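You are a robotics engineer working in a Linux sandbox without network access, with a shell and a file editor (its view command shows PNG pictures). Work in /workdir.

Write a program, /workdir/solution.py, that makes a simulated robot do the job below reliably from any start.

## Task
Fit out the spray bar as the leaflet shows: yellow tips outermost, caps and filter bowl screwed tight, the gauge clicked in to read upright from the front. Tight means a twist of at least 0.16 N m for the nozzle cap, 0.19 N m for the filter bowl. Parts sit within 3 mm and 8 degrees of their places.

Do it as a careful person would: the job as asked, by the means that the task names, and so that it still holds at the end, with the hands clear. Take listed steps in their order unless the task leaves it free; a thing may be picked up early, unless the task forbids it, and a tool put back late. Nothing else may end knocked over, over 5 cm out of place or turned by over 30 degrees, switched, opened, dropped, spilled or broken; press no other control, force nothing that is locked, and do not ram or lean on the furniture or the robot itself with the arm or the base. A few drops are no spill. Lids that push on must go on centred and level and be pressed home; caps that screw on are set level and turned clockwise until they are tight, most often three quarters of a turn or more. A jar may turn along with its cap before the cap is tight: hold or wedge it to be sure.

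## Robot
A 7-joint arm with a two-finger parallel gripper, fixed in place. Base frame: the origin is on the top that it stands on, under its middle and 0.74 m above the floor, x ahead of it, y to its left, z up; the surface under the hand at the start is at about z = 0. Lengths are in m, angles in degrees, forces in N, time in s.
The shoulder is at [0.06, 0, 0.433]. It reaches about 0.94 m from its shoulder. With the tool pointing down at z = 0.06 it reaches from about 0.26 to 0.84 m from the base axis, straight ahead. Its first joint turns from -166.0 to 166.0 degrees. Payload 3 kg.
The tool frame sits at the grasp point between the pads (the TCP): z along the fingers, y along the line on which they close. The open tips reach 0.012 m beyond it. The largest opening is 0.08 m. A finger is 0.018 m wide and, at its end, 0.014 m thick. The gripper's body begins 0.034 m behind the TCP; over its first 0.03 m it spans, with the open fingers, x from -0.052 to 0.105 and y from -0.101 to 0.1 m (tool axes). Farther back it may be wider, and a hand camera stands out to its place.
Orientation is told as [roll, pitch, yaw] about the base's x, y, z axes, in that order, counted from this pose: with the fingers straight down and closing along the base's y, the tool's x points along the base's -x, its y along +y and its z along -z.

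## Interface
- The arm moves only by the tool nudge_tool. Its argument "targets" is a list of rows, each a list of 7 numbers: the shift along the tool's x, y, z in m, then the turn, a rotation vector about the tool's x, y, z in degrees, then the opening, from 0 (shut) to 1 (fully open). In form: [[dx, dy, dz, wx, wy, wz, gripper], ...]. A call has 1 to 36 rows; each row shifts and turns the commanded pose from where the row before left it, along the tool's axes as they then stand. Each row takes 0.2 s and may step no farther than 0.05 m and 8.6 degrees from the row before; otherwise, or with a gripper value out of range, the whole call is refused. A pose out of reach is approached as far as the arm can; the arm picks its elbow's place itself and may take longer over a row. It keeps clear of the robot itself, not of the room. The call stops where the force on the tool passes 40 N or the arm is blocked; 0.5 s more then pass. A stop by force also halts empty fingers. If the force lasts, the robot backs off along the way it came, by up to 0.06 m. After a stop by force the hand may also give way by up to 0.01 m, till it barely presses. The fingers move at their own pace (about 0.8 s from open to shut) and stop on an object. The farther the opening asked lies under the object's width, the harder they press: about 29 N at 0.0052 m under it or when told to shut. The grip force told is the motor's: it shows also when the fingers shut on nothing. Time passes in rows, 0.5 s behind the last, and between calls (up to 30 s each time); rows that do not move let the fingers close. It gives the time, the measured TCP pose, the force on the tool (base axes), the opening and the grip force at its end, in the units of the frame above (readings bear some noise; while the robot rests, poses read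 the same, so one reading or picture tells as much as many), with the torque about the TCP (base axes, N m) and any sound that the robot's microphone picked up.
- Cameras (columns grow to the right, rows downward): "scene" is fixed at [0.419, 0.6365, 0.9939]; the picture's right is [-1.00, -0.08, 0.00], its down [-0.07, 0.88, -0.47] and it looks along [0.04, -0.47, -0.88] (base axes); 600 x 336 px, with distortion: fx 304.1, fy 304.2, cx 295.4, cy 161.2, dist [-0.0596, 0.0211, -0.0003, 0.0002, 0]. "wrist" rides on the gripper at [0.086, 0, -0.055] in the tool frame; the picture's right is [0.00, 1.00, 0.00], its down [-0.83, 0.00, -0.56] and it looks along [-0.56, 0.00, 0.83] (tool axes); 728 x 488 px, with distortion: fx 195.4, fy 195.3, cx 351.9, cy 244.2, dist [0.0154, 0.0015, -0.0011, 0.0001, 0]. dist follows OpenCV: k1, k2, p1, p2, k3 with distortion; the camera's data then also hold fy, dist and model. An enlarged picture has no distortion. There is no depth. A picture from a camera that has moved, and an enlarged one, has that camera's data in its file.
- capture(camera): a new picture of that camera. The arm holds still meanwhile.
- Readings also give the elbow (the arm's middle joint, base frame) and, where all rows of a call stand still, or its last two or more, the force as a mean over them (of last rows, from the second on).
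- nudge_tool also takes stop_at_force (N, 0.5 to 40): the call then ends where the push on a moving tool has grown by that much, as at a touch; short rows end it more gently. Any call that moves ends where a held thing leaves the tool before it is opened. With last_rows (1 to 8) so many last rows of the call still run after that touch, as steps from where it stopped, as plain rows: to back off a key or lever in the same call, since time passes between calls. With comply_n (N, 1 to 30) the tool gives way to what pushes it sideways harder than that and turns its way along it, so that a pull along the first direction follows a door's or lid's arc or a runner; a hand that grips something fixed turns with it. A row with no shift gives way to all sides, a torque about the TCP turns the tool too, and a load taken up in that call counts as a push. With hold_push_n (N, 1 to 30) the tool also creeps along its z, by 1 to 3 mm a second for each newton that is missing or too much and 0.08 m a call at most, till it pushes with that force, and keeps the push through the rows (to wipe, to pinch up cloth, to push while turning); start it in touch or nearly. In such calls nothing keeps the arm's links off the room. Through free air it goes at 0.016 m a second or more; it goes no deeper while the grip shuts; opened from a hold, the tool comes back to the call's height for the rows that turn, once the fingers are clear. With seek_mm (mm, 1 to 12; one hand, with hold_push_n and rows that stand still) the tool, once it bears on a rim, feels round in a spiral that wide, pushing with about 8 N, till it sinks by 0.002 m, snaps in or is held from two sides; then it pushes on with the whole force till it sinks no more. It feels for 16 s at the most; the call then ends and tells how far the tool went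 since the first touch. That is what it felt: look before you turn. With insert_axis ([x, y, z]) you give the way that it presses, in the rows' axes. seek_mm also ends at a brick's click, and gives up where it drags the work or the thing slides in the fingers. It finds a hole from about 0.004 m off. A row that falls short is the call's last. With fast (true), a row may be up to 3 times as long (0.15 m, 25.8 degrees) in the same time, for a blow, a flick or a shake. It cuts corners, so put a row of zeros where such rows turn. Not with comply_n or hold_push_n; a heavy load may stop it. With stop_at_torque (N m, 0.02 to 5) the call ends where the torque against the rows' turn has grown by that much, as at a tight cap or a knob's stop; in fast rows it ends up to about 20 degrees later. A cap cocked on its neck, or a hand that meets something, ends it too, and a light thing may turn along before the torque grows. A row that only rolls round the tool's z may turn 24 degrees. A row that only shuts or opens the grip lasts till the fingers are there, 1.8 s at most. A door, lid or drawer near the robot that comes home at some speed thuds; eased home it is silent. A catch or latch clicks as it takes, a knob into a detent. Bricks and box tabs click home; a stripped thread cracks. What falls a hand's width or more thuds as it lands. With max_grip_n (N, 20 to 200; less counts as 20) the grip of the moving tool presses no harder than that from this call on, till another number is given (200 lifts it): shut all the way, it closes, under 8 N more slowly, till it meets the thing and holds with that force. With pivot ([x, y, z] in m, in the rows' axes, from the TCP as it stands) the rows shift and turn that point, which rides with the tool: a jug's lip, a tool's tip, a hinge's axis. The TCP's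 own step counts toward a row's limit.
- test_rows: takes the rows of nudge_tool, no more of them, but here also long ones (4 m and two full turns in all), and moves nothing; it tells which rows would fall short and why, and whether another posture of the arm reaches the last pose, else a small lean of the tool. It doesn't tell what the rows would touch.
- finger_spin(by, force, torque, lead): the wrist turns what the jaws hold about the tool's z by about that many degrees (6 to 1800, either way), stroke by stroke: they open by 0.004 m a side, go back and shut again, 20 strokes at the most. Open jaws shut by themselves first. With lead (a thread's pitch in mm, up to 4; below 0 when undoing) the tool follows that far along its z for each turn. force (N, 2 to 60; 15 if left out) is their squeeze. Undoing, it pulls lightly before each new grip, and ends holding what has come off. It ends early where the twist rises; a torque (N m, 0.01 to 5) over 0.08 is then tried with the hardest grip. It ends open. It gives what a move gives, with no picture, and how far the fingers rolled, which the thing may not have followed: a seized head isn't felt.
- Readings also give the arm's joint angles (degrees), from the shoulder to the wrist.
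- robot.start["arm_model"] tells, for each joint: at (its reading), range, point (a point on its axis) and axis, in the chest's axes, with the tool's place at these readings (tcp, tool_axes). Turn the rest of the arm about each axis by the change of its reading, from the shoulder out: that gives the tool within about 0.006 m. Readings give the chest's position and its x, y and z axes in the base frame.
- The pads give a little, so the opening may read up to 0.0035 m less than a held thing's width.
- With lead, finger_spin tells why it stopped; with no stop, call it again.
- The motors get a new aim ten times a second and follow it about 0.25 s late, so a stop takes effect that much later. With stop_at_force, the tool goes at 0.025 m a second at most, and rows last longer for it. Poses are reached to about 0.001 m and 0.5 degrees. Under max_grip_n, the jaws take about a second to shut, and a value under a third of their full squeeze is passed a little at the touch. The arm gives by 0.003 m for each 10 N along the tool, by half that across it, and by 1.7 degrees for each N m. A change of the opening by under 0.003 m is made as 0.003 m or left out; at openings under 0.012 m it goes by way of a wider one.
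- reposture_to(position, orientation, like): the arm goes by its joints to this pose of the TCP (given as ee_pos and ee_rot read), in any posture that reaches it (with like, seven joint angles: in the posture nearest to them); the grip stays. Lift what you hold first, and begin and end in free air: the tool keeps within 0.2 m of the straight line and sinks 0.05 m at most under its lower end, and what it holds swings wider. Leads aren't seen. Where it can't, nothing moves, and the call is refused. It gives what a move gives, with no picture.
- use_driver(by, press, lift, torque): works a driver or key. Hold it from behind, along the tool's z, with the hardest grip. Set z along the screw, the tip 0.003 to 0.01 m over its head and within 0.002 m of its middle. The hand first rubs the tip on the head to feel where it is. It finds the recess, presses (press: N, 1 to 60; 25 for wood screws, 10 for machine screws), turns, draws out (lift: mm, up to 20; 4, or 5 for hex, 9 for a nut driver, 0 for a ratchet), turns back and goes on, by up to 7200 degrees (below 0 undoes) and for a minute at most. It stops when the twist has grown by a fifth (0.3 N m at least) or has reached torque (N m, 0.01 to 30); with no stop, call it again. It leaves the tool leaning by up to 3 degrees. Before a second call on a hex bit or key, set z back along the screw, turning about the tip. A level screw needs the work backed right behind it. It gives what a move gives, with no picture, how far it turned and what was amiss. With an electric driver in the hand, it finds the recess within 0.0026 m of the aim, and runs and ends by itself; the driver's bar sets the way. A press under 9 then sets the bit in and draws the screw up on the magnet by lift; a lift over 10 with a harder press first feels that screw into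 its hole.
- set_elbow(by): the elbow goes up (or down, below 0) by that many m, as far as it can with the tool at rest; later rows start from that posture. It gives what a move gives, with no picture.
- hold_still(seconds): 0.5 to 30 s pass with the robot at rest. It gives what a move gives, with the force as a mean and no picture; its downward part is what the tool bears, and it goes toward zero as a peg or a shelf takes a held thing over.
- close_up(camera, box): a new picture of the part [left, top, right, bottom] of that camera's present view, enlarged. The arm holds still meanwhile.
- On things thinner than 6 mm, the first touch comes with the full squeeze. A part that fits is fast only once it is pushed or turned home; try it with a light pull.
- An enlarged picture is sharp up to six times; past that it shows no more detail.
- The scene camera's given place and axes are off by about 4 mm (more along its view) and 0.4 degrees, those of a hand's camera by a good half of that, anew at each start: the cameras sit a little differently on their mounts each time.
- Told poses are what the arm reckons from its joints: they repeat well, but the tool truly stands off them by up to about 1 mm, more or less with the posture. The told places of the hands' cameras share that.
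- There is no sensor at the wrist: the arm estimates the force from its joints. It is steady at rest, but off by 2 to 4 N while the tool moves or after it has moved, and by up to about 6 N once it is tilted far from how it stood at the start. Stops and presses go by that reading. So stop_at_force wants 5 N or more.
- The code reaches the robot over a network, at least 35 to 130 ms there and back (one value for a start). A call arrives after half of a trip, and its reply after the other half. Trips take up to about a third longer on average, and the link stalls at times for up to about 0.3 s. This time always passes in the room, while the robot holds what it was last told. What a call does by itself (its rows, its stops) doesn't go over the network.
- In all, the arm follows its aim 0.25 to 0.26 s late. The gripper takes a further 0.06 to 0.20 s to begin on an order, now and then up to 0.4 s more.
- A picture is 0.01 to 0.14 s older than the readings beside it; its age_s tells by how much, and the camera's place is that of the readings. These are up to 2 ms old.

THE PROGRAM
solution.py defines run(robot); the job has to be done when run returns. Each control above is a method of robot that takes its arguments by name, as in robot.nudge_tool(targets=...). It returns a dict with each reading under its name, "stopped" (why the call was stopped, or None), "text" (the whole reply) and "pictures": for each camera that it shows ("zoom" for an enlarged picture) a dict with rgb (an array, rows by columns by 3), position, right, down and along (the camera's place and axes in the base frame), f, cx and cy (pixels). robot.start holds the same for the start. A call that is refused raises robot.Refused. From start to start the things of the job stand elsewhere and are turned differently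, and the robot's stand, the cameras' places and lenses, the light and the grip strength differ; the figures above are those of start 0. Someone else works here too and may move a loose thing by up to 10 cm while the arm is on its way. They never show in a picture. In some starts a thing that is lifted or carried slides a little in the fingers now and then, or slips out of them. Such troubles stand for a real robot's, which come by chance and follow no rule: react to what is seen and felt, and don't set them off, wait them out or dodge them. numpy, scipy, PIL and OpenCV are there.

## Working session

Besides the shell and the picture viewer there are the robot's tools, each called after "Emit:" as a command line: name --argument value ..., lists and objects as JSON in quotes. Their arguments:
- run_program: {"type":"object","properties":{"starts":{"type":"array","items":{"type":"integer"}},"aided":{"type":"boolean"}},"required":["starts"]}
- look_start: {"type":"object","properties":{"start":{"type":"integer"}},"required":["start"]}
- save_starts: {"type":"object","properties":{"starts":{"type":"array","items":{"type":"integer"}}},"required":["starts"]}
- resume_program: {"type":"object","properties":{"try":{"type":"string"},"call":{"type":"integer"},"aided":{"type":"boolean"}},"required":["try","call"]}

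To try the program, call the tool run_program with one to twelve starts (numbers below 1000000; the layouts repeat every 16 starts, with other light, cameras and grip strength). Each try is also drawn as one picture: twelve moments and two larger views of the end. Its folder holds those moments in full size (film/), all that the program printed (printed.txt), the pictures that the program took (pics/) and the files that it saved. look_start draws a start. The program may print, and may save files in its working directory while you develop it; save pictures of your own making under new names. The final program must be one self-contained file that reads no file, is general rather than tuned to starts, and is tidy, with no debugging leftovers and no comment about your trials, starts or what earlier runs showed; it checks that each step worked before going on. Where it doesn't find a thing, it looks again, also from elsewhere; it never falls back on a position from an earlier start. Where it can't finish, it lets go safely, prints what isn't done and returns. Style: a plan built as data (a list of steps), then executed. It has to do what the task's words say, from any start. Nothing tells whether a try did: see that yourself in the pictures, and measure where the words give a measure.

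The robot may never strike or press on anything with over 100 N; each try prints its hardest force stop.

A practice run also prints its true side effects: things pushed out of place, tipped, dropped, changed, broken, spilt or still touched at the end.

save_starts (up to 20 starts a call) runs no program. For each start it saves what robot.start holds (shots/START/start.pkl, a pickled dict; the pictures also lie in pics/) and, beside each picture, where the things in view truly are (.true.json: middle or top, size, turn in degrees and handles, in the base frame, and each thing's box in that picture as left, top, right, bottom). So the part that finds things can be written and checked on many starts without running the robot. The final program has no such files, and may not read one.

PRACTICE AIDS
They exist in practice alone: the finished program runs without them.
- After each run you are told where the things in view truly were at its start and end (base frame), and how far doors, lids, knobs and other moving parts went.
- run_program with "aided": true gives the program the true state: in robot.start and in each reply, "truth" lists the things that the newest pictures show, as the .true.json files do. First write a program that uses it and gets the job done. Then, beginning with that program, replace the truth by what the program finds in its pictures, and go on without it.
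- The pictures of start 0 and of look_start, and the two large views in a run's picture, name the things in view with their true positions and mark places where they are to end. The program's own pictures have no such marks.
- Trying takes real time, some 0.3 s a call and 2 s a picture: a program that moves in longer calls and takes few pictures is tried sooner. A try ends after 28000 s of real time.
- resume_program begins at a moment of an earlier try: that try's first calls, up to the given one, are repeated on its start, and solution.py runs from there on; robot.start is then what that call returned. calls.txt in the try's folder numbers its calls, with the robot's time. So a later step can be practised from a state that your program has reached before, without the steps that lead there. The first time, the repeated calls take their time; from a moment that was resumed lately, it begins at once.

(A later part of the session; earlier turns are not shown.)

```bash
cd /workdir && cat src/e_plan.py; sed -n 255,264p src/c_bench.py
```

```text
# ---------------------------------------------------------------- planning

HEADINGS, LEANS = np.arange(0, 360, 10), np.arange(-90, 71, 10)
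TRAVEL_LAYER = Box(BASE, (-2, -2, -1), (2, 2, 0.048))


def hand_points(gap, pitch):
    """Points on the hand's body and on its fingers, in the tool frame."""
    return (np.vstack([box.skin(pitch) for box in HAND_BODY]),
            np.vstack([box.skin(pitch / 2) for box in finger_boxes(gap)]))


def room(origins, axes, points, obstacles, floor=0.):
    """For each pose of the tool: how far the points that ride with it stay from the obstacles, if over the floor."""
    nearest, span = np.full(len(origins), 0.05), np.linalg.norm(points, axis=1).max()
    placed = points @ axes.transpose(0, 2, 1) + origins[:, None]
    for obstacle in obstacles:
        near = (obstacle.distance(origins) < span + nearest) & (nearest > floor)
        if near.any():
            nearest[near] = np.minimum(nearest[near], obstacle.distance(placed[near]).min(1))
    return nearest


def pad_reach(direction):
    """How far a pad reaches from its middle along a direction of the tool frame."""
    return np.abs(direction[..., ::2]) @ PAD_HALF[::2]


def grasp_frame(kind, pose, axes):
    """The tool's frame for holding a part with given tool axes, with the pads clear of the bench."""
    upside_down = pose.axis[2] < -0.9
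    middle = pose.at(kind.waist[0] + 0.004 if upside_down else max(kind.grip, kind.lowest + pad_reach(pose.axis @ axes)))
    middle[2] = max(middle[2], 0.0012 + pad_reach(axes[2]))
    return Frame(middle - axes @ PAD_MIDDLE, axes)


def bite(thing, origins, axes):
    """For each pose of the tool: how far inside both pads the part's waist comes to lie."""
    kind, pose = thing.kind, thing.pose
    aside = unit(axes[:, :, 1] - (axes[:, :, 1] @ pose.axis)[:, None] * pose.axis) * kind.width / 2
    line = pose.at(np.linspace(*kind.waist, 12)[:, None])
    depths = [PAD_HALF - np.abs((line + (side * aside - origins)[:, None]) @ axes - PAD_MIDDLE) for side in (-1, 1)]
    return np.min(depths, -1).max(-1).min(0)


def opening_for(kind, askew=False):
    return 2 * kind.shape.radius + 0.011 + 0.006 * askew


def between_pads(held):
    """The pose, in the tool frame, into which the closing fingers bring a part."""
    return Pose(held.foot * (1, 0, 1), unit(held.axis * (1, 0, 1)))


def upright_lean(held):
    """The tool's lean at which a held part stands upright."""
    return np.degrees(np.arctan2(-held.axis[0], -held.axis[2]))


def upright_axes(held, heading):
    """Tool axes near a heading with which a held part stands upright."""
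    axes = tool_axes(heading, upright_lean(held))
    return turn(np.degrees(np.cross(axes @ held.axis, UP))) @ axes


def shortest_path(postures, is_free):
    """The indices that lead from the first posture to the second on free straight lines, or None."""
    steps = np.abs(postures[:, None] - postures) * (1, 1.5, 1, 1.5, 0.5, 0.5, 0.2)
    lengths, checked = np.linalg.norm(steps, axis=2) + 15, set()
    for _ in range(400):
        total, before = dijkstra(lengths, indices=1, return_predecessors=True)
        if np.isinf(total[0]):
            break
        path = [0]
        while path[-1] != 1:
            path.append(before[path[-1]])
        for a, b in set(zip(path, path[1:])) - checked:
            line = np.linspace(postures[a], postures[b], int(np.abs(postures[a] - postures[b]).max() / 2) + 3)
            if not (is_free(line[::6]).all() and is_free(line).all()):
                lengths[a, b] = lengths[b, a] = np.inf
                break
            checked.add((a, b))
        else:
            return path
    return None


@dataclass
class Way:
    """How the hand gets to a goal: it hovers in a posture, goes straight to a point over the goal, then down."""
    goal: Frame
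    lift: np.ndarray
    hover: np.ndarray
    posture: np.ndarray
    cost: float
    index: int
    askew: bool = False

    @property
    def heading(self):
        return bearing(self.goal.axes[:, 1]) - 90


class Planner:
    def __init__(self, arm, bench):
        self.arm, self.bench, self.model = arm, bench, arm.model
        self.chance = np.random.default_rng(0)

    def clearances(self, origins, axes, lifts, hovers, gap, obstacles, load=None):
        """The least room that the hand, and its load above the goal, have along each way."""
        body, fingers = hand_points(gap, 0.014)
        least = np.full(len(origins), 0.05)
        for shift, loaded in ((0 * lifts, False), (lifts, False), *((lifts + (hovers - lifts) * k / 4, True) for k in range(1, 5))):
            free = least > 0
            if free.any():
                at, turned = (origins + shift)[free], axes[free]
                riders = np.vstack([fingers, load]) if loaded and load is not None else fingers
                least[free] = np.minimum(least[free], np.minimum(room(at, turned, body, [self.bench.top] + obstacles),
                                                                 room(at, turned, riders, obstacles)))
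        return least

    def posture_costs(self, postures):
        margin = np.minimum(postures - self.model.low, self.model.high - postures)
        stretched = np.maximum(62 - postures[:, 3], 0)
        return (np.maximum(14 - margin, 0) ** 2).sum(1) / 100 + (stretched / 14) ** 2 + np.abs(postures[:, [2, 4]]).sum(1) / 200

    def solve(self, origins, axes, postures, obstacles):
        """Postures near the given ones for poses of the tool, and their costs: infinite where they won't do."""
        postures, reached = self.model.inverse(origins, axes, postures)
        links = self.model.link_clearance(postures, [self.bench.top] + obstacles)
        costs = self.posture_costs(postures) + np.maximum(1 - links / 0.03, 0)
        return postures, np.where(reached & (links > 0.003) & (postures[:, 3] > 28), costs, np.inf)

    def postures(self, origins, axes, obstacles, floor=0.):
        """The postures for those poses of the tool that leave room for the hand: the pose's index, posture and cost."""
        indices = np.flatnonzero(room(origins, axes, hand_points(0, 0.06)[0], [self.bench.top] + obstacles, floor) > floor)
        if not len(indices):
            return indices, np.zeros((0, 7)), np.zeros(0)
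        seeds = self.model.seeds(origins[indices], axes[indices])
        indices = np.repeat(indices, seeds.shape[1])
        postures, costs = self.solve(origins[indices], axes[indices], seeds.reshape(-1, 7), obstacles)
        return tuple(array[np.isfinite(costs)] for array in (indices, postures, costs))

    def ways(self, goals, lift, rise, gap, obstacles, load=None, peek=0.):
        """The free ways to the goals, best first. The hand hovers by rise over a goal and by peek beyond it,
        or back along the fingers, and comes down the last stretch by lift."""
        origins, axes = np.array([goal.origin for goal in goals]), np.array([goal.axes for goal in goals])
        indices, postures, costs = self.postures(origins, axes, obstacles)
        options = []
        for index in np.unique(indices):
            _, across, along = axes[index].T
            if abs(across[2]) < 0.1:
                options.append((index, UP * rise + np.cross(across, UP) * peek))
            if 0.4 < -along[2] < 0.99 and not peek:
                options.append((index, UP * lift + along * (rise - lift) / along[2]))
        if not options:
            return []
        chosen, hovers = map(np.array, zip(*options))
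        spare = self.clearances(origins[chosen], axes[chosen], UP * lift + 0 * hovers, hovers, gap, obstacles, load)
        option, row = np.nonzero((chosen[:, None] == indices) & (spare[:, None] > 0.0015))
        if not len(row):
            return []
        indices, hovers, spare = chosen[option], hovers[option], spare[option]
        postures, hover_costs = self.solve(origins[indices] + hovers, axes[indices], postures[row], obstacles)
        aside = np.abs((bearing(axes[indices, :, 1]) - bearing(origins[indices] - self.model.shoulder) + 90) % 360 - 180)
        costs = np.maximum(costs[row], hover_costs) + 3 * np.maximum(1 - spare / 0.012, 0) ** 2 + aside / 500 + np.hypot(*hovers[:, :2].T)
        found = {}
        for k in np.argsort(costs)[:np.isfinite(costs).sum()]:
            found.setdefault(indices[k], Way(goals[indices[k]], UP * lift, hovers[k], postures[k], costs[k], indices[k]))
        return list(found.values())

    def approaches(self, thing, goals, obstacles, askew=False):
        """The ways to the goals, from where the fingers hover well over a loose part."""
        rise = max(0.084, thing.solid.skin(1)[:, 2].max() + 0.035) - np.median([goal.origin[2] for goal in goals])
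        rise = max(rise, 0.072 - min(thing.pose.foot[2], 0.015))
        lift = {GAUGE: 0.024, SEAL: 0.01}.get(thing.kind, 0. if askew else 0.004)
        return self.ways(goals, lift, rise, opening_for(thing.kind, askew), obstacles)

    def grasps(self, thing):
        """The ways to take hold of a loose part with the pads square to it."""
        kind, pose = thing.kind, thing.pose
        if pose.is_lying:
            turns = lattice(bearing(pose.axis) + np.array([0, 180]), np.arange(-60, 41, 4))
        else:
            turns = lattice(HEADINGS, np.arange(-60, 41, 10))
        goals = [grasp_frame(kind, pose, tool_axes(*angles)) for angles in turns]
        rims = kind.shape.rims(pose)
        goals = [goal for goal in goals if clearance(goal.inner(rims), HAND_BODY).min() > 0.003]
        return self.approaches(thing, goals, self.bench.obstacles(pose))

    def pinches(self, thing):
        """The ways to get a part out of a tight corner, with the hand askew to it. Heading, lean, roll and
        the part's place on the pads are varied round those that leave the most room and hold it best."""
        thing.settle()
        kind, pose, ways = thing.kind, thing.pose, []
        obstacles = self.bench.obstacles(pose)
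        trials = lattice(np.arange(0, 360, 8), np.arange(-66, 41, 6), np.arange(-32, 33, 8), [0], [0], [0])
        for spread in (1, 0.8, 0.6, 0.45, 0.3, 0.2, 0.15, 0):
            axes = turn(trials[:, :1] * UP) @ turn(trials[:, 1:2] * (0, -1, 0)) @ TOOL_DOWN @ turn(trials[:, 2:3] * (1, 0, 0))
            origins = pose.at(kind.waist.mean()) - axes @ PAD_MIDDLE + trials[:, 3:]
            skews, bites = np.abs(axes[:, :, 1] @ pose.axis), bite(thing, origins, axes)
            rows = np.flatnonzero((skews < 0.6) & (bites > 0.003))
            indices, _, costs = self.postures(origins[rows], axes[rows], obstacles, -0.02)
            strain = np.full(len(trials), np.inf)
            np.minimum.at(strain, rows[indices], costs)
            rows = np.flatnonzero(np.isfinite(strain))
            if not len(rows):
                return []
            points = np.vstack(hand_points(opening_for(kind, True), 0.005 + 0.012 * spread))
            spare = np.minimum(room(origins[rows], axes[rows], points, [self.bench.top, thing.solid, *obstacles], -0.02), 0.008)
            aside = np.abs(((pose.at(kind.waist.mean()) - origins[rows]) * axes[rows, :, 1]).sum(1))
            flaws = (0.004 * skews[rows] + 0.2 * aside - np.minimum(2 * spare, 0.005 + 0.2 * spare)
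                     - 0.8 * np.minimum(bites[rows], 0.007)) / MM + 0.3 * strain[rows]
            best = np.argsort(flaws)[:40]
            rows, flaws, spare = rows[best], flaws[best], spare[best]
            if spread < 0.5:
                ways += [replace(way, askew=True, cost=way.cost + flaws[way.index]) for way in
                         self.approaches(thing, list(map(Frame, origins[rows], axes[rows])), obstacles, True) if spare[way.index] > 0.001]
            changes = self.chance.normal(0, spread, (25, len(rows), 6)) * (4, 4, 4, 0.003, 0.003, 0.003)
            trials = np.vstack([trials[rows], *(trials[rows] + changes)])
        return ways

    def placings(self, kind, socket, goals, load=None, peek=0.):
        """The ways to bring a part to its socket with the tool at one of the goals."""
        way_in = kind.entry - kind.seat
        return self.ways(goals, way_in + 0.004, way_in + 0.016, opening_for(kind),
                         self.bench.obstacles(self.bench.socket(socket)), load, peek)

    def free_spots(self, kind, near):
        """Places on the bench where a part can stand and be taken from straight above, the handiest first."""
        spots = patch(np.arange(-0.3, 0.8, 0.02), np.arange(-0.7, 0.7, 0.02))
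        reach = np.linalg.norm((spots - self.model.shoulder)[:, :2], axis=1)
        spots = spots[self.bench.holds(spots[:, :2], 0.08) & (reach > 0.31) & (reach < 0.66)]
        obstacles = self.bench.obstacles()
        low = clearance(spots + UP * 0.01, obstacles) - kind.shape.radius
        high = clearance(spots + UP * 0.09, [*self.bench.leaflet, *self.bench.walls(), *ROBOT_BODY])
        costs = np.linalg.norm(spots - near, axis=1) + 8 * np.maximum(0.08 - low, 0) + 4 * np.maximum(0.16 - high, 0)
        chosen = []
        for spot in spots[np.argsort(costs)][np.sort(costs) < 1.2]:
            if len(chosen) < 8 and all(np.linalg.norm(spot - other) > 0.06 for other in chosen):
                chosen.append(spot)
        return chosen

    def route(self, posture, load=None):
        """Postures that lead from the arm's to the given one on free straight lines of the joints."""
        points = np.vstack([*hand_points(self.arm.gap, 0.03), *([] if load is None else [load])])
        obstacles = self.bench.obstacles()

        def spare(postures):
            tcp, axes, _, _ = self.model.forward(postures)
            return tcp, np.minimum(room(tcp, axes, points, obstacles + [TRAVEL_LAYER]),
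                                   self.model.link_clearance(postures, obstacles + [self.bench.top]))

        ends = np.array([self.arm.posture, posture])
        end_points, end_room = spare(ends)

        def is_free(postures):
            tcp, free = spare(postures)
            needed = (end_room - 0.003 + 0.15 * np.linalg.norm(tcp[:, None] - end_points, axis=2)).min(1)
            return free > np.minimum(needed, 0.02)

        for scatter in (0, 25, 70):
            nodes = self.waypoints(ends, scatter)
            nodes = np.vstack([ends, nodes[is_free(nodes)]])
            path = shortest_path(nodes, is_free)
            if path:
                return nodes[path[1:]]
        raise Trouble('the arm has no free route')

    def waypoints(self, ends, scatter):
        """Postures above two given ones and between them, and a number that are scattered round each."""
        tcp, axes, _, _ = self.model.forward(ends)
        raised = [self.model.inverse(tcp + UP * rise, axes, ends) for rise in (0.025, 0.06, 0.12, 0.2)]
        high = self.model.seeds(tcp, axes)[:, 0] * (1, 0, 0, 0, 0, 0, 1) + (0, -12, 0, 132, 0, 56, 0)
        blends = [np.linspace(*(ends + (high - ends) * share), 4) for share in (0.06, 0.12, 0.2, 0.35, 0.6, 1)]
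        blends += [ends + (high - ends) * (0, share, 0, share, 0, 0, 0) for share in (0.5, 1)]
        blends += list(ends + (high - ends) * self.chance.random((scatter, 2, 7)) + self.chance.normal(0, 15, (scatter, 2, 7)))
        nodes = np.vstack([postures[reached] for postures, reached in raised] + blends)
        return np.clip(nodes, self.model.low + 3, self.model.high - 3)

    def resting_poses(self, kind, point, mark):
        """The ways a part may rest with its mark over a point: first upright, then upside down and on its side."""
        floor = self.floor(kind, point)
        axes = [UP] + [-UP] * bool(kind.tilts)
        axes += [level(heading) * np.cos(np.radians(tilt)) + UP * np.sin(np.radians(tilt))
                 for tilt in kind.tilts for heading in range(0, 360, 15)]
        poses = [Pose(point - axis * mark, axis) for axis in axes]
        return [Pose(pose.foot + UP * (floor - kind.shape.lowest_point(pose)), pose.axis) for pose in poses]
```

```bash
cd /workdir && sed -n 1,290p src/f_work.py
```

```text
# ---------------------------------------------------------------- the work

PLAN = [
    (STRAINER, 'port 1'), (SEAL, 'port 1'), (YELLOW_TIP, 'port 1'), (CAP, 'port 1'),
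    (STRAINER, 'port 2'), (STRAINER, 'port 3'), (STRAINER, 'port 4'),
    (SEAL, 'port 2'), (SEAL, 'port 3'), (SEAL, 'port 4'),
    (BLUE_TIP, 'port 2'), (BLUE_TIP, 'port 3'), (YELLOW_TIP, 'port 4'),
    (CAP, 'port 2'), (CAP, 'port 3'), (CAP, 'port 4'),
    (ELEMENT, 'neck'), (BOWL, 'neck'), (GAUGE, 'coupler'),
]
ARM_GIVE = 0.0003     # m for each N along the tool
FINGER_TIPS = 0.012   # m beyond the TCP
THREAD_LEAD = 3       # mm for each turn
THREAD_LENGTH = 1200  # degrees from set on to tight, about
NEEDLE_AT_REST = 220  # its bearing in the bar's frame when the dial reads upright from the front


@dataclass
class Load:
    """The part in the hand, with its pose in the tool frame."""
    kind: Kind
    held: Pose
    askew: bool = False
    needle: np.ndarray = None
    tries: int = 0

    @property
    def points(self):
        return Thing(self.kind, self.held).solid.skin(0.01)


class Fitter:
    def __init__(self, robot):
        self.arm = Arm(robot)
        self.bench = self.planner = self.load = None
        self.failed = []

    # ---- moving and looking

    def travel(self, goal, posture):
        route = self.planner.route(posture, self.load.points if self.load else None)
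        for frame, via in zip([*self.arm.model.frames(route)[:-1], goal], route):
            self.arm.swing(frame, via)
            self.check_grip()

    @contextmanager
    def visit(self, way):
        """Goes to the top of a way, and back there afterwards from wherever on it the hand is."""
        self.travel(way.goal.shifted(way.hover), way.posture)
        try:
            yield
        finally:
            self.withdraw(way)

    def withdraw(self, way):
        """Goes back up a way. A part that holds fast is let go."""
        arm = self.arm
        rise = way.goal.origin[2] + way.lift[2] - arm.aim.origin[2]
        if rise > 0:
            lifted = arm.aim.shifted(UP * rise)
            if self.load and arm.move(lifted, 0.005, stop_at_force=18):
                self.let_go()
            arm.reach(lifted, 0.008)
        share = (way.goal.origin[2] + way.hover[2] - arm.aim.origin[2]) / (way.hover[2] - way.lift[2])
        if share > 0.05:
            arm.reach(arm.aim.shifted((way.hover - way.lift) * share), 0.02)

    def lookout(self, azimuth, reach, height):
        """A frame of the tool that looks down on the bench, with its posture (None if out of reach)."""
        model = self.arm.model
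        frame = Frame(model.shoulder * (1, 1, 0) + level(azimuth) * reach + UP * height, tool_axes(azimuth, -15))
        origins, axes = frame.origin[None], frame.axes[None]
        postures, reached = model.inverse(origins, axes, model.seeds(origins, axes)[:, 0])
        return frame, postures[0] if reached[0] else None

    def survey(self):
        """Calibrates the camera on the fingers, finds the fixed things, then the sockets and the parts."""
        arm = self.arm
        arm.set_opening(0.08)
        views, fingers = [], []
        for azimuths in ((-60, 0, 60), (30, -30, -90, 90)):
            for azimuth in azimuths:
                arm.swing(*self.lookout(azimuth, 0.36, 0.36))
                fingers.append(arm.picture(arm.tool.origin, 0.085))
                views.append(arm.look())
            try:
                arm.calibrate(fingers, views)
                self.bench = Bench(views)
                break
            except Trouble as trouble:
                last = trouble
        else:
            raise last
        self.planner = Planner(arm, self.bench)
        sightings = []
        for along in sorted((-0.15, 0.17, 0.5), key=lambda u: -bearing(self.bench.bar.outer([u, 0, 0]))):
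            self.look_at(self.bench.bar.outer([along, 0, 0]))
            sightings += self.sight_sockets()
        self.bench.align_bar(sightings)

    def sight_sockets(self):
        """The places of the nearby sockets."""
        whole, sightings = View(self.arm.lens, self.arm.tool @ self.arm.mount, self.arm.blockers(self.arm.tool)), []
        for name, (_, _, _, (shape, height)) in SOCKETS.items():
            pose = self.bench.socket(name, height)
            if whole.shows(pose.foot[None], 0.008)[0] and angle_between(whole.camera.origin - pose.foot, UP) < 36:
                view = self.arm.look(pose.foot, 0.05)
                pose, quality = shape.fit(shape.search(pose, view, 0.012)[0], view, (0.003, 0.003, 0.001))
                if quality > 0.7:
                    sightings.append((name, pose.foot))
        return sightings

    def look_at(self, point, height=0.3):
        """Goes to where the camera overlooks a point and notes the parts that it sees."""
        offset = (point - self.arm.model.shoulder) * (1, 1, 0)
        body, fingers = hand_points(0.08, 0.03)
        for back in (0., 0.08, 0.16, 0.24):
            frame, posture = self.lookout(bearing(offset), np.clip(np.linalg.norm(offset) - back, 0.36, 0.66 - back), height)
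            if posture is not None and clearance(frame.outer(np.vstack([body, fingers])), self.bench.obstacles()).min() > 0.025:
                self.travel(frame, posture)
                self.arm.set_opening(0.08)
                self.bench.notice(self.arm.look(), self.arm.look)
                return

    def search(self, kind):
        """Looks all over the bench, from near to far, until a part of that kind turns up."""
        top = self.bench.top
        points = top.frame.outer(patch(*(np.linspace(0.13 - half, half - 0.13, int(half / 0.11)) for half in top.high[:2])))
        for point in sorted(points, key=lambda point: np.linalg.norm(point - self.arm.tool.origin)):
            if any(thing.kind is kind for thing in self.bench.loose):
                return
            self.look_at(point, 0.24)
        if not any(thing.kind is kind for thing in self.bench.loose):
            raise Trouble(f'no {kind.name} was found')

    def look_closely(self, shape, pose, span):
        """An enlarged view of something that should lie within a span of that pose."""
        middle, size = pose.at(shape.height / 2), max(shape.height, 2 * shape.radius)
        view = self.arm.look(middle, size + 0.02 + 2 * span)
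        view.blockers += self.bench.screens(view.camera.origin, middle, 0.7 * size + span, pose)
        return view

    def measure(self, shape, pose, span, *doubts):
        return shape.locate(pose, self.look_closely(shape, pose, span), span, *doubts)

    def cost_of(self, way):
        """A way's cost, raised for each time that the like of it has failed."""
        return way.cost + 3 * sum(np.linalg.norm(frame.origin - way.goal.origin) < 0.015
                                  and angle_between(frame.axes[:, 0], way.goal.axes[:, 0]) < 25 for frame in self.failed)

    # ---- the part in the hand

    def is_holding(self):
        kind = self.load.kind
        return not self.arm.lost_hold and self.arm.gap > kind.width - (0.0011 if kind.squeeze else 0.004)

    def check_grip(self):
        if self.load and not self.is_holding():
            raise Trouble(f'the {self.load.kind.name} slipped out of the fingers')

    def measure_load(self):
        """Finds out how the part sits in the fingers now."""
        load, shape = self.load, self.load.kind.held
        if load.askew:
            return self.check_grip()
        view = self.arm.look(load.held.outer(self.arm.tool).at(shape.height / 2), max(shape.height, 2 * shape.radius) + 0.035)
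        self.check_grip()
        pose = shape.follow(load.held.outer(view.tool), view, load.kind.play)
        if shape.likeness(pose, view) < 0.35:
            raise Trouble(f'the {load.kind.name} was not seen in the fingers')
        load.held = between_pads(pose.inner(view.tool))
        if load.kind is GAUGE and shape.legibility(pose, view) > (0.4 if load.needle is None else 0.6):
            load.needle = shape.needle(pose, view) @ view.tool.axes

    # ---- taking a part

    def choose(self, kind, socket):
        """The best part of a kind and the way to take it."""
        seat = self.bench.socket(socket, kind.seat)
        turns = lattice(HEADINGS, [0] if kind.torque else LEANS)
        onward = np.full(len(turns), np.inf)
        for way in self.planner.placings(kind, socket, [grasp_frame(kind, seat, tool_axes(*angles)) for angles in turns]):
            onward[way.index] = way.cost
        things = sorted((thing for thing in self.bench.loose if thing.kind is kind),
                        key=lambda thing: np.linalg.norm(thing.pose.foot - seat.foot))
        things = [thing for thing in things if thing.socket] or things
        best = np.inf, None, None
        for thing in things:
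            for way in self.planner.grasps(thing):
                lean = upright_lean(thing.pose.inner(way.goal))
                fitting = np.abs(turns[:, 1] - lean) < (2 if kind.torque else 5.5)
                if kind is GAUGE:
                    fitting &= (np.abs((turns[:, 0] - way.heading + 180) % 360 - 180) < 6) & (lean < 5)
                direct = onward[fitting].min(initial=np.inf) + (lean / 30) ** 2
                by_bench = 5 + (max(lean - 22 - kind.slack, -50 - kind.slack - lean, 0) / 6) + (lean / 60) ** 2
                best = min(best, (self.cost_of(way) + min(direct, by_bench), thing, way), key=lambda option: option[0])
            if best[0] < 1.5:
                break
        if best[1]:
            return best[1:]
        for thing in things:
            ways = self.planner.pinches(thing)
            if ways:
                return thing, min(ways, key=self.cost_of)
        for thing in things:
            for blocker in self.blockers(thing):
                ways = self.planner.grasps(blocker) or self.planner.pinches(blocker)
                if ways:
                    return blocker, min(ways, key=self.cost_of)
        self.look_at(things[0].pose.foot, 0.2)
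        raise Trouble(f'the hand has no way to the {kind.name}')

    def blockers(self, thing):
        """The loose parts nearby without which the hand would have a way to a part."""
        loose = self.bench.loose
        gaps = {other: np.linalg.norm(other.pose.foot - thing.pose.foot) for other in loose if other is not thing}
        for other in sorted((other for other in gaps if gaps[other] < 0.14), key=gaps.get):
            loose.remove(other)
            freed = self.planner.grasps(thing) or self.planner.pinches(thing)
            loose.append(other)
            if freed:
                yield other

    def take(self, thing, way):
        arm, kind = self.arm, thing.kind
        arm.set_opening(opening_for(kind, way.askew))
        self.failed.append(way.goal)
        with self.visit(way):
            self.bench.notice(arm.look(), arm.look, thing)
            goal = self.aim_at(thing, way.goal, way.askew, 0.008)
            if self.planner.clearances(*(np.array([value]) for value in (goal.origin, goal.axes, way.lift, way.hover)),
                                       arm.opening, self.bench.obstacles(thing.pose))[0] < 0.0003:
                self.failed.pop()
                raise Trouble(f'the way to the {kind.name} is not free')
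            arm.reach(goal.shifted(way.hover))
            if arm.move(goal.shifted(way.lift), 0.01, stop_at_force=10) or arm.move(goal, 0.004, stop_at_force=10):
                raise Trouble(f'the hand met something on its way to the {kind.name}')
            if np.linalg.norm(goal.origin - arm.tool.origin) > 0.004:
                raise Trouble(f'the arm fell short of the {kind.name}')
            goal = self.aim_at(thing, goal, way.askew, 0.003)
            if np.linalg.norm(goal.origin - arm.tool.origin) > 0.0012 and not way.askew:
                arm.move(goal, 0.004, stop_at_force=10)
            self.close_on(thing, way.askew)
            if kind.torque and thing.socket:
                self.unscrew()
        if not self.load:
            self.bench.loose.append(thing)
            raise Trouble(f'the {kind.name} did not come with the hand')
        self.failed.pop()
        self.measure_load()

    def aim_at(self, thing, goal, askew, span):
        """Looks at a part again, unless it is hidden from here, and corrects the frame to grip it in."""
        kind, shape, before = thing.kind, thing.shape, thing.pose
        view = self.look_closely(shape, before, span)
        if view.shows(thing.solid.skin(0.005)).mean() < 0.4:
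            return goal
        thing.pose, likeness = shape.locate(before, view, span, (0, 0, 0) if abs(before.axis[2]) > 0.999 else (2, 2, 4))
        if likeness < 0.5:
            self.bench.loose.remove(thing)
            raise Trouble(f'the {kind.name} is no longer where it was')
        if askew:
            sight, shift = unit(before.foot - view.camera.origin), thing.pose.at(kind.grip) - before.at(kind.grip)
            shift = (shift - sight * (shift @ sight)) * (1, 1, 0)
            thing.pose = Pose(before.foot + shift, before.axis)
            return goal.shifted(shift)
        swivel = (bearing(thing.pose.axis) - bearing(goal.axes[:, 1])) % 180 - 90 if before.is_lying else 0
        return grasp_frame(kind, thing.pose, turn(UP * swivel) @ goal.axes)

    def close_on(self, thing, askew):
        arm, kind = self.arm, thing.kind
        held = thing.pose.inner(arm.tool)
        arm.set_opening(kind.squeeze)
        arm.lost_hold = False
        self.bench.loose.remove(thing)
        self.load = Load(kind, held if askew else between_pads(held), askew)
        if not self.is_holding() or (arm.gap > 2 * kind.shape.radius + 0.002 and not askew):
            self.let_go()
            raise Trouble(f'the fingers missed the {kind.name}')

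    # ---- putting it down on the bench

    def set_down(self):
        """Stands the part on a free spot, or lays it there if the hand cannot lean that far.
        A part that is held askew goes down as it came up."""
        arm, load, kind = self.arm, self.load, self.load.kind
        lean = upright_lean(load.held)
        leans = [lean - np.sign(lean) * tilt for tilt in (0, kind.slack / 2, kind.slack, 90, 80, 100, 110)]
```

```bash
cd /workdir && sed -n 290,500p src/f_work.py; cat x_drop.py dev_wrap.py dev_common.py ed.py tr.sh sh.sh off.py
```

```text
        leans = [lean - np.sign(lean) * tilt for tilt in (0, kind.slack / 2, kind.slack, 90, 80, 100, 110)]
        for axes in [arm.tool.axes] if load.askew else [tool_axes(0, lean) for lean in leans if -62 < lean < 40]:
            for spot in self.planner.free_spots(kind, arm.tool.origin):
                goals = [self.resting_frame(turn(UP * heading) @ axes, spot) for heading in HEADINGS]
                ways = self.planner.ways(goals, 0.006, 0.072, opening_for(kind, load.askew), self.bench.obstacles(), load.points)
                if ways and ways[0].cost < 4:
                    return self.lower(min(ways, key=lambda way: way.cost + abs(self.misturn(way.goal.axes)) / 45), spot)
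        raise Trouble(f'there is no room to put the {kind.name} down')

    def resting_frame(self, axes, spot):
        """The tool's frame with which the part in it just touches the bench at a spot."""
        shape, pose = self.load.kind.shape, self.load.held.outer(Frame(np.zeros(3), axes))
        lowest_pad = (axes @ PAD_MIDDLE)[2] - pad_reach(axes[2])
        return Frame(spot - np.r_[pose.at(shape.height / 2)[:2], min(shape.lowest_point(pose), lowest_pad - 0.001)], axes)

    def lower(self, way, spot):
        arm, bench, kind = self.arm, self.bench, self.load.kind
        with self.visit(way):
            self.measure_load()
            goal = self.resting_frame(way.goal.axes, spot)
            if not arm.move(goal.shifted(way.lift), 0.01, stop_at_force=10):
                arm.move(goal.shifted(UP * -0.001), 0.002, stop_at_force=6)
            pose = self.load.held.outer(arm.tool)
            self.let_go()
        rests = bench.resting_poses(kind, pose.at(kind.mark), kind.mark)
        bench.loose.append(Thing(kind, max(rests, key=lambda rest: rest.axis @ pose.axis)))
        bench.notice(arm.look(), arm.look)

    def let_go(self):
        self.arm.set_opening(opening_for(self.load.kind, self.load.askew))
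        self.load = None

    # ---- putting it on the bar

    def way_to_socket(self, socket):
        """The way to the socket for the part as it is held, or None."""
        load, kind = self.load, self.load.kind
        if load.askew or load.tries > 2 or (kind.torque and abs(upright_lean(load.held)) > 3) or (kind is GAUGE and load.needle is None):
            return None
        seat = self.bench.socket(socket, kind.seat)
        goals = [self.seating_frame(heading, seat) for heading in (HEADINGS[:1] if kind is GAUGE else HEADINGS)]
        ways = self.planner.placings(kind, socket, goals, load.points, self.peek(goals[0], socket)) \
            or self.planner.placings(kind, socket, goals, load.points)
        return min(ways, key=self.cost_of, default=None)

    def peek(self, goal, socket):
        """How far the part has to hover beyond its socket for the camera to see what it goes onto."""
        kind, (shape, height) = self.load.kind, self.load.kind.guide
        shown = shape.z[1:][shape.coloured]
        guide = Cylinder(self.bench.socket(socket, height + shown.min()), shape.radius, np.ptp(shown)).skin(1)
        for peek in np.arange(0, 0.05, 0.005):
            hover = goal.shifted(UP * (kind.entry - kind.seat + 0.016) + np.cross(goal.axes[:, 1], UP) * peek)
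            rays = np.linspace(self.arm.mount.origin, hover.inner(guide), 40).reshape(-1, 3)
            if Thing(kind, self.load.held).solid.distance(rays).min() > 0:
                break
        return peek

    def seating_frame(self, heading, seat):
        """The tool's frame with which the part in it has the pose of the seat."""
        axes = upright_axes(self.load.held, heading)
        axes = turn(UP * -self.misturn(axes)) @ axes
        return Frame(seat.foot - axes @ self.load.held.foot, axes)

    def misturn(self, axes):
        """With these tool axes: by how much a dial in the hand is turned from reading upright."""
        if self.load.needle is None:
            return 0.
        return (bearing(axes @ self.load.needle) - bearing(self.bench.bar.axes[:, 0]) - NEEDLE_AT_REST + 180) % 360 - 180

    def find_seat(self, kind, socket):
        """Where the part's foot belongs, by a look at what it goes onto."""
        shape, height = kind.guide
        expected = self.bench.socket(socket, height)
        pose, likeness = self.measure(shape, expected, 0.003, (0, 0, 0), 0.0005)
        if likeness < 0.5 or np.linalg.norm(pose.foot - expected.foot) > 0.004:
            pose = expected
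        return Pose(np.r_[pose.foot[:2], kind.seat], UP)

    def put(self, socket, way):
        """Puts the part on and checks it. One that has left the hand over its socket is checked as well."""
        kind = self.load.kind
        seat, fast = self.bench.socket(socket, kind.seat), not kind.torque
        self.load.tries += 1
        self.failed.append(way.goal)
        self.arm.heard = ''
        try:
            with self.visit(way):
                self.measure_load()
                seat = self.find_seat(kind, socket)
                self.insert(way, seat)
                fast = fast or self.screw()
                self.let_go()
        except Trouble:
            if (self.load and self.is_holding()) or np.linalg.norm(self.arm.tool.origin - way.goal.origin - way.hover) > 0.02:
                raise
            self.load = None
        self.check_seat(kind, socket, seat, fast)

    def insert(self, way, seat):
        arm, kind = self.arm, self.load.kind
        goal = self.seating_frame(way.heading, seat)
        if angle_between(goal.axes[:, 2], way.goal.axes[:, 2]) > (3 if kind.torque else 6):
            raise Trouble(f'the {kind.name} has turned in the fingers')
        arm.reach(goal.shifted(way.lift), 0.008)
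        self.check_grip()
        arm.move(goal.shifted(UP * (kind.catch - kind.seat)), 0.003, stop_at_force=kind.push)
        if self.push_down(goal, kind.push) > kind.catch - kind.seat:
            raise Trouble(f'the {kind.name} does not go into place')

    def push_down(self, goal, force):
        """Goes down to a frame, or until something has borne the force twice at one height. Gives the height left."""
        arm = self.arm
        for _ in range(4):
            before = arm.tool.origin[2]
            deepest = Frame(np.r_[arm.aim.origin[:2], goal.origin[2] - 0.001 - ARM_GIVE * force], goal.axes)
            if not arm.move(deepest, 0.0012, stop_at_force=force) or before - arm.tool.origin[2] < 0.0005:
                break
        return arm.tool.origin[2] - goal.origin[2]

    def screw(self):
        """Turns a part until the twist is reached and it turns no farther. Tells whether it has run down its thread."""
        arm, turned = self.arm, 0
        while turned < 3 * THREAD_LENGTH:
            stopped = arm.call('finger_spin', by=1440, force=15 if turned < THREAD_LENGTH - 300 else 30,
                               torque=self.load.kind.torque, lead=THREAD_LEAD)
            rolled = abs(arm.reply['fingers rolled'])
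            turned += rolled
            if 'twist' in str(stopped) and (rolled < 10 or turned > THREAD_LENGTH + 200):
                return turned > THREAD_LENGTH / 2
            if rolled < 10:
                break
        return False

    def unscrew(self):
        for _ in range(3):
            self.arm.call('finger_spin', by=-1800, force=30, torque=2 * self.load.kind.torque, lead=-THREAD_LEAD)
            if self.arm.gap < self.load.kind.width + 0.002:
                break
        self.arm.set_opening(self.load.kind.squeeze)

    def check_seat(self, kind, socket, seat, fast):
        """Looks at a part that was put on, and presses it home if in doubt. One that isn't in its place counts as loose."""
        pose, likeness = self.measure(kind.fitted, seat, 0.003, (3, 3, 0))
        off = pose.foot - seat.foot
        placed = fast and likeness > (0.45 if kind.torque else 0.8) and angle_between(pose.axis, UP) < 8 \
            and np.hypot(*off[:2]) < 0.005 and abs(off[2]) < 0.0045
        if not kind.torque and (not placed or (kind is GAUGE and 'snap' not in self.arm.heard)):
            placed = abs(self.press_home(kind, seat)) < 0.0025
        if not placed:
            self.bench.loose += [Thing(kind, pose, socket)] * (likeness > 0.45)
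            raise Trouble(f'the {kind.name} is not in its place')
        self.bench.fitted.append(Thing(kind, self.bench.socket(socket, kind.seat), socket))

    def press_home(self, kind, seat):
        """Presses a part down with the fingertips. Gives how far above its place they find it."""
        goals = [Frame(seat.at(kind.shape.height + FINGER_TIPS), tool_axes(heading)) for heading in HEADINGS]
        ways = self.planner.ways(goals, 0.016, 0.03, kind.stride, self.bench.obstacles(seat))
        if not ways:
            raise Trouble(f'the hand has no way to press the {kind.name} home')
        with self.visit(ways[0]):
            self.arm.set_opening(kind.stride)
            return self.push_down(ways[0].goal.shifted(UP * -0.002), kind.push + 5) - 0.002

    # ---- one step of the plan

    def fit(self, kind, socket):
        trouble = Trouble(f'the {kind.name} could not be gripped the right way')
        self.failed = []
        for _ in range(16):
            try:
                if not self.load:
                    self.search(kind)
                    self.take(*self.choose(kind, socket))
                way = self.load.kind is kind and self.way_to_socket(socket)
                if way:
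                    return self.put(socket, way)
                self.set_down()
            except Trouble as latest:
                trouble = latest
                self.recover()
        raise trouble

    def recover(self):
        """Lets things come to rest and, with an empty hand, looks at what lies under it."""
        self.arm.call('hold_still', seconds=2.)
        if self.load and not self.is_holding():
            self.load = None
        if not self.load:
            self.look_at(self.arm.tool.origin, 0.22)

    def retire(self):
        """Puts down whatever the hand still holds and takes the hand up, clear of the bench."""
        with suppress(Trouble):
            if self.load and self.is_holding():
                self.set_down()
            self.load = None
            if self.planner:
                self.travel(*self.lookout(bearing(self.arm.tool.origin), 0.36, 0.36))


def run(robot):
    fitter, done = Fitter(robot), 0
    try:
        fitter.survey()
        for kind, socket in PLAN:
            fitter.fit(kind, socket)
            done += 1
    except Trouble as trouble:
        print(f'Stopped because {trouble}. Not done:', ', '.join(f'{kind.name} on {socket}' for kind, socket in PLAN[done:]))
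    fitter.retire()
PLAN[:] = [(GAUGE, 'coupler'), (ELEMENT, 'neck'), (BOWL, 'neck'), (STRAINER, 'port 1'), (SEAL, 'port 1'), (YELLOW_TIP, 'port 1'), (CAP, 'port 1')]
def _run(robot):
    f = Fitter(robot); f.survey(); arm = f.arm
    rng = np.random.default_rng(int(abs(robot.start['ee_pos'][0]) * 1e4 + f.bench.tint[0] * 1e6) % 100000)
    todo = [None]
    def drop(where):
        todo[0] = None
        robot.note('!! TROUBLE in DROPTEST', where, f.load.kind.name, _R(arm.tool.origin * 1e3))
        keep = arm.opening
        arm.set_opening(min(.08, f.load.kind.width + .008)); arm.lost_hold = True; arm.set_opening(keep)
        raise Trouble('dropped')
    travel = f.travel
    def travel2(goal, posture):
        if f.load and todo[0] == 'lift': drop('lift')
        if f.load and todo[0] == 'carry':
            route = np.vstack([arm.posture, f.planner.route(posture, f.load.points)])
            x = rng.uniform(.05, .6) * (len(route) - 1); k = int(x)
            part = np.vstack([route[1:k + 1], route[k] + (route[k + 1] - route[k]) * (x - k)])
            for fr, q in zip(arm.model.frames(part), part): arm.swing(fr, q)
            drop('carry')
        travel(goal, posture)
    f.travel = travel2
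    skip = set(); out = []
    for kind, socket in PLAN:
        if socket in skip: continue
        todo[0] = rng.choice(['lift', 'carry']) if kind in DROPS else None
        try: f.fit(kind, socket); out.append('ok')
        except Trouble as t:
            out.append(f'{kind.name}: {t}'); skip.add(socket); robot.note('!! TROUBLE in FAILED', kind.name); f.retire()
    print(out)
    f.retire()
DROPS = KINDS


# ======== dev only
_R = lambda x, n=1: np.round(np.asarray(x, float), n).tolist()
def _fmt(x):
    if isinstance(x, Pose): return f"P{_R(x.foot * 1e3)}" + ('' if x.axis[2] > .99999 else f"ax{_R(x.axis, 3)}")
    if isinstance(x, Way): return f"Way({'ASKEW ' * x.askew}at {_R(x.goal.origin * 1e3)} h{x.heading % 360:.0f} l{np.degrees(np.arctan2(-x.goal.axes[2, 0], -x.goal.axes[2, 2])):.0f} hov{_R(x.hover * 1e3, 0)} c{x.cost:.2f} q{_R(x.posture, 0)})"
    if isinstance(x, Frame): return f"F{_R(x.origin * 1e3)} h{(bearing(x.axes[:, 1]) - 90) % 360:.1f}"
    if isinstance(x, Thing): return x.kind.name + _fmt(x.pose)
    if isinstance(x, Kind): return x.name
    if isinstance(x, Shape): return 'S' + x.channel
    if isinstance(x, (tuple, list)): return '(' + ' '.join(map(_fmt, x)) + ')'
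    if isinstance(x, np.ndarray): return str(_R(x, 3))
    if isinstance(x, (float, np.floating)): return f'{x:.3g}'
    if isinstance(x, View): return 'view'
    if callable(x): return 'fn'
    return str(x)
_T = {}
def _true(c):
    L = _T['tap'].truth
    L = L.get('things', []) if isinstance(L, dict) else L
    L = [t for t in L if 'centre' in t]
    if not L: return ''
    t = min(L, key=lambda t: np.linalg.norm(t['centre'] - c))
    return f" TRUE {t['name'].split()[-1]} d{_R((t['centre'] - c) * 1e3)} tilt {t.get('tilt')} yaw {t.get('yaw')}" if np.linalg.norm(t['centre'] - c) < .03 else ' TRUE none'
def _wrap(cls, name, enter=False, after=None):
    f = getattr(cls, name)
    def g(self, *a, **k):
        if enter: _T['tap'].note('>', name, _fmt(a))
        t = _time.process_time()
        try: r = f(self, *a, **k)
        except Trouble as e:
            if not getattr(e, 'said', 0): _T['tap'].note('!! TROUBLE in', name, e); e.said = 1
            raise
        if after: _T['tap'].note(name, after(self, r, *a))
        elif not enter: _T['tap'].note(name, _fmt(a), '->', _fmt(r), f'{_time.process_time() - t:.1f}s' if _time.process_time() - t > 1 else '')
        return r
    setattr(cls, name, g)
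_look = Arm.look
def _look2(self, point=None, width=None):
    import sys
    keep = self.picture; got = []
    self.picture = lambda *a: got.append(keep(*a)) or got[0]
    try: v = _look(self, point, width)
    finally: del self.picture
    pic = dict(got[0]); pic['jpg'] = cv2.imencode('.jpg', pic.pop('rgb'), [cv2.IMWRITE_JPEG_QUALITY, 97, cv2.IMWRITE_JPEG_SAMPLING_FACTOR, cv2.IMWRITE_JPEG_SAMPLING_FACTOR_444])[1]
    _pickle.dump(dict(name=sys._getframe(1).f_code.co_name, pic=pic, camera=v.camera.__dict__, tool=v.tool.__dict__, gap=self.gap, point=point, call=_T['tap'].n, truth=_T['tap'].truth), _T['views']); _T['views'].flush()
    return v
Arm.look = _look2
_fit = Shape.fit
def _fit2(self, pose, view, *a, **k):
    r = _fit(self, pose, view, *a, **k)
    _pickle.dump(dict(fit=_T['tap'].n, shape=(self.channel, np.c_[self.r * 1e3, self.z * 1e3, np.r_[0, self.coloured]], self.contrast, self.flanks), start=pose.__dict__, pose=r[0].__dict__, q=r[1]), _T['views'])
    return r
Shape.fit = _fit2
for _n in ('fit', 'take', 'put', 'set_down', 'lower', 'look_at', 'screw', 'recover', 'press_home', 'retire', 'search'): _wrap(Fitter, _n, True)
for _n in ('choose', 'way_to_socket', 'push_down', 'sight_sockets'): _wrap(Fitter, _n)
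_wrap(Shape, 'locate', after=lambda sh, r, p, *a: _fmt(sh) + _fmt(p) + '->' + _fmt(r[:2]) + _true(r[0].at(sh.height / 2)))
def _likes(cls):
    f = cls.likeness
    def g(self, pose, view):
        r = _T['like'] = f(self, pose, view); _T['pose'] = pose; return r
    cls.likeness = g
_likes(Shape); _likes(Dial)
_wrap(Fitter, 'measure_load', after=lambda s, r: f"like {_T['like']:.2f} d{_R((_T['pose'].inner(s.arm.tool).foot - s.load.held.foot) * 1e3)} " + _fmt(s.load.held) + f' lean {upright_lean(s.load.held):.1f} tilt {angle_between(s.load.held.outer(s.arm.tool).axis, UP):.1f}' + _true(s.load.held.outer(s.arm.tool).at(s.load.kind.shape.height / 2)) + (f' needle {bearing(s.arm.tool.axes @ s.load.needle) - bearing(s.bench.bar.axes[:, 0]):.1f}' if s.load.needle is not None else ''))
_wrap(Bench, 'identify', after=lambda s, r, k, *a: k.name + _fmt(r))
_wrap(Bench, 'notice', after=lambda s, r, *a: ' '.join(str(sum(t.kind is k for t in s.loose)) for k in KINDS))
_wrap(Bench, 'align_bar', after=lambda s, r, S: _fmt(s.bar) + str([(n, _R(s.bar.inner(p) * 1e3 - (SOCKETS[n][0] * 1e3, 0, SOCKETS[n][3][1] * 1e3))) for n, p in S]))
def _dump(s, r):
    b = s.bench
    _pickle.dump(dict(start={k: v for k, v in _T['tap'].start.items() if k != 'truth'}, tint=b.tint, bar=b.bar.__dict__, boxes=[(x.frame.__dict__, x.low, x.high) for x in (b.top, b.tray, *b.leaflet)],
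                      loose=[(t.kind.name, t.pose.__dict__) for t in b.loose], stands=[(c.pose.__dict__, c.radius, c.height) for c in b.stands]), open('bench.pkl', 'wb'))
    return _fmt(b.loose) + ' mount ' + str(_R(s.arm.mount.origin * 1e3, 2))
_wrap(Fitter, 'survey', after=_dump)
_run = run
def run(robot):
    _T['tap'] = Tap(robot); _T['views'] = open('views.pkl', 'wb')
    try: _run(_T['tap'])
    finally: _T['views'].close()

import pickle as _pickle, time as _time
class Tap:
    """dev only: logs every call and keeps the pictures"""
    def __init__(s, robot):
        s._r = robot; s.start = robot.start; s.Refused = robot.Refused; s.n = 0; s.f = open('log.txt', 'w', buffering=1)
    def note(s, *a): print('  #', *a, file=s.f)
    def __getattr__(s, name):
        def call(**kw):
            short = {k: (f'{len(v)} rows sum {np.round(np.sum(v, 0)[:6] * [1e3, 1e3, 1e3, 1, 1, 1], 1).tolist()} g {v[-1][6] * 80:.1f}' if k == 'targets' else np.round(v, 3).tolist() if isinstance(v, (list, float)) else v) for k, v in kw.items()}
            try: r = getattr(s._r, name)(**kw)
            except s.Refused as e:
                print('REFUSED', name, short, e, file=s.f); raise
            s.n += 1
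            if name in ('capture', 'close_up'): print(s.n, name, file=s.f); s.truth = r.get('truth') or []
            elif name == 'test_rows': print(s.n, name, r['text'], file=s.f)
            elif name != 'hold_still' or kw['seconds'] > .5:
                extra = [l for l in r['text'].split('\n') if l.split(':')[0] not in r or l.startswith('stopped')]
                print(s.n, name, short, '->', r['time'], r['ee_pos'], r['ee_rot'], 'F', r['ft_force'], 'T', r['torque'], 'gap', r['finger_gap'], r['gripper_force'], r['stopped'] or '', extra or '',
                      {k: v for k, v in r.items() if k not in ('stopped', 'text', 'time', 'ee_pos', 'ee_rot', 'ft_force', 'torque', 'finger_gap', 'gripper_force', 'joint angles', 'elbow', 'chest position', 'chest axes', 'pictures', 'truth') and not k.startswith('joints allow')} or '',
                      r['joint angles'] if name == 'reposture_to' else '', file=s.f)
            return r
        return call
A,B,C,D,E,F=[f'/workdir/src/{x}.py' for x in 'a_geometry b_vision c_bench d_arm e_plan f_work'.split()]
W='/workdir/dev_wrap.py'
def sub(path, old, new):
    s=open(path).read(); assert s.count(old)==1, (path, old, s.count(old))
    open(path,'w').write(s.replace(old,new))
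def between(path, a, b, new):
    """replaces from a up to (not including) b"""
    s=open(path).read(); assert s.count(a)==1, (a, s.count(a)); i=s.index(a); j=s.index(b,i+1) if b else len(s)
    open(path,'w').write(s[:i]+new+s[j:])
#!/bin/sh
# tr.sh runs/X... : troubles per run
for r in "$@"; do echo "== $r $(tail -1 $r/printed.txt | cut -c1-110)"; awk '/^[0-9]+ /{n=$1} /> fit /{step=$0; sub(/.*fit /,"",step)} /!! TROUBLE/{t=$0; sub(/.*TROUBLE in /,"",t); print "  " n, step, substr(t,1,90)} /> set_down/{print "  " n, step, "set_down"} /> press_home/{print "  " n, "press_home"} /left the tool/{print "  " n, "DROP in", $2} /REFUSED/{print "  " n, substr($0,1,150)}' $r/log.txt | awk '{k=$0; sub(/^ *[0-9]+/,"",k); if(k==p){c++} else {if(c>0)print "     x" c+1; c=0; print}; p=k} END{if(c>0)print "     x" c+1}'; done
#!/bin/sh
# sh.sh run [from-pattern] : notes and nudges, short
./lg.sh "$1" | grep -v identify | awk -v p="${2:-.}" '$0~p{f=1} f' | grep -v -E '^[0-9]+ R' | sed -e 's/stopped in row.*/STOP/' -e 's/ T \[[^]]*\]//' -e 's/{mean force[^]]*\]//' -e 's/0\.0 0\.0 0\.0\]/]/' | cut -c1-210
"""offline planner harness: fitter('runs/X') -> Fitter with the surveyed bench"""
from lib import *
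class Stub:
    Refused=Exception
    def __init__(s,start): s.start=start
def fitter(run):
    d=pickle.load(open(run+'/bench.pkl','rb'))
    f=Fitter(Stub(d['start'])); b=Bench.__new__(Bench)
    b.tint=d['tint']; b.bar=Frame(**d['bar']); b.top,b.tray,*b.leaflet=[Box(Frame(**fr),lo,hi) for fr,lo,hi in d['boxes']]
    L=b.leaflet[1].frame; b.leaflet=[Box(L @ Frame(np.zeros(3), turn([-30, 0, 0])), (-0.215, -0.003, 0), (0.215, 0.008, 0.31)),Box(L, (-0.215, 0, 0), (0.215, 0.196, 0.003))]
    K={k.name:k for k in KINDS}
    b.loose=[Thing(K[n],Pose(**p)) for n,p in d['loose']]; b.fitted=[]; b.stands=[Cylinder(Pose(**p),r,h) for p,r,h in d['stands']]
    f.bench=b; f.planner=Planner(f.arm,b); return f
R=lambda x,n=0: np.round(np.asarray(x,float),n).tolist()
def fw(x): return f"h{x.heading%360:.0f} l{np.degrees(np.arctan2(-x.goal.axes[2,0],-x.goal.axes[2,2])):.0f} hov{R(x.hover*1e3)} c{x.cost:.2f} q{R(x.posture)}"
def near(f,x,y): return min(f.bench.loose,key=lambda t:np.linalg.norm(t.pose.foot[:2]-(x,y)))
```

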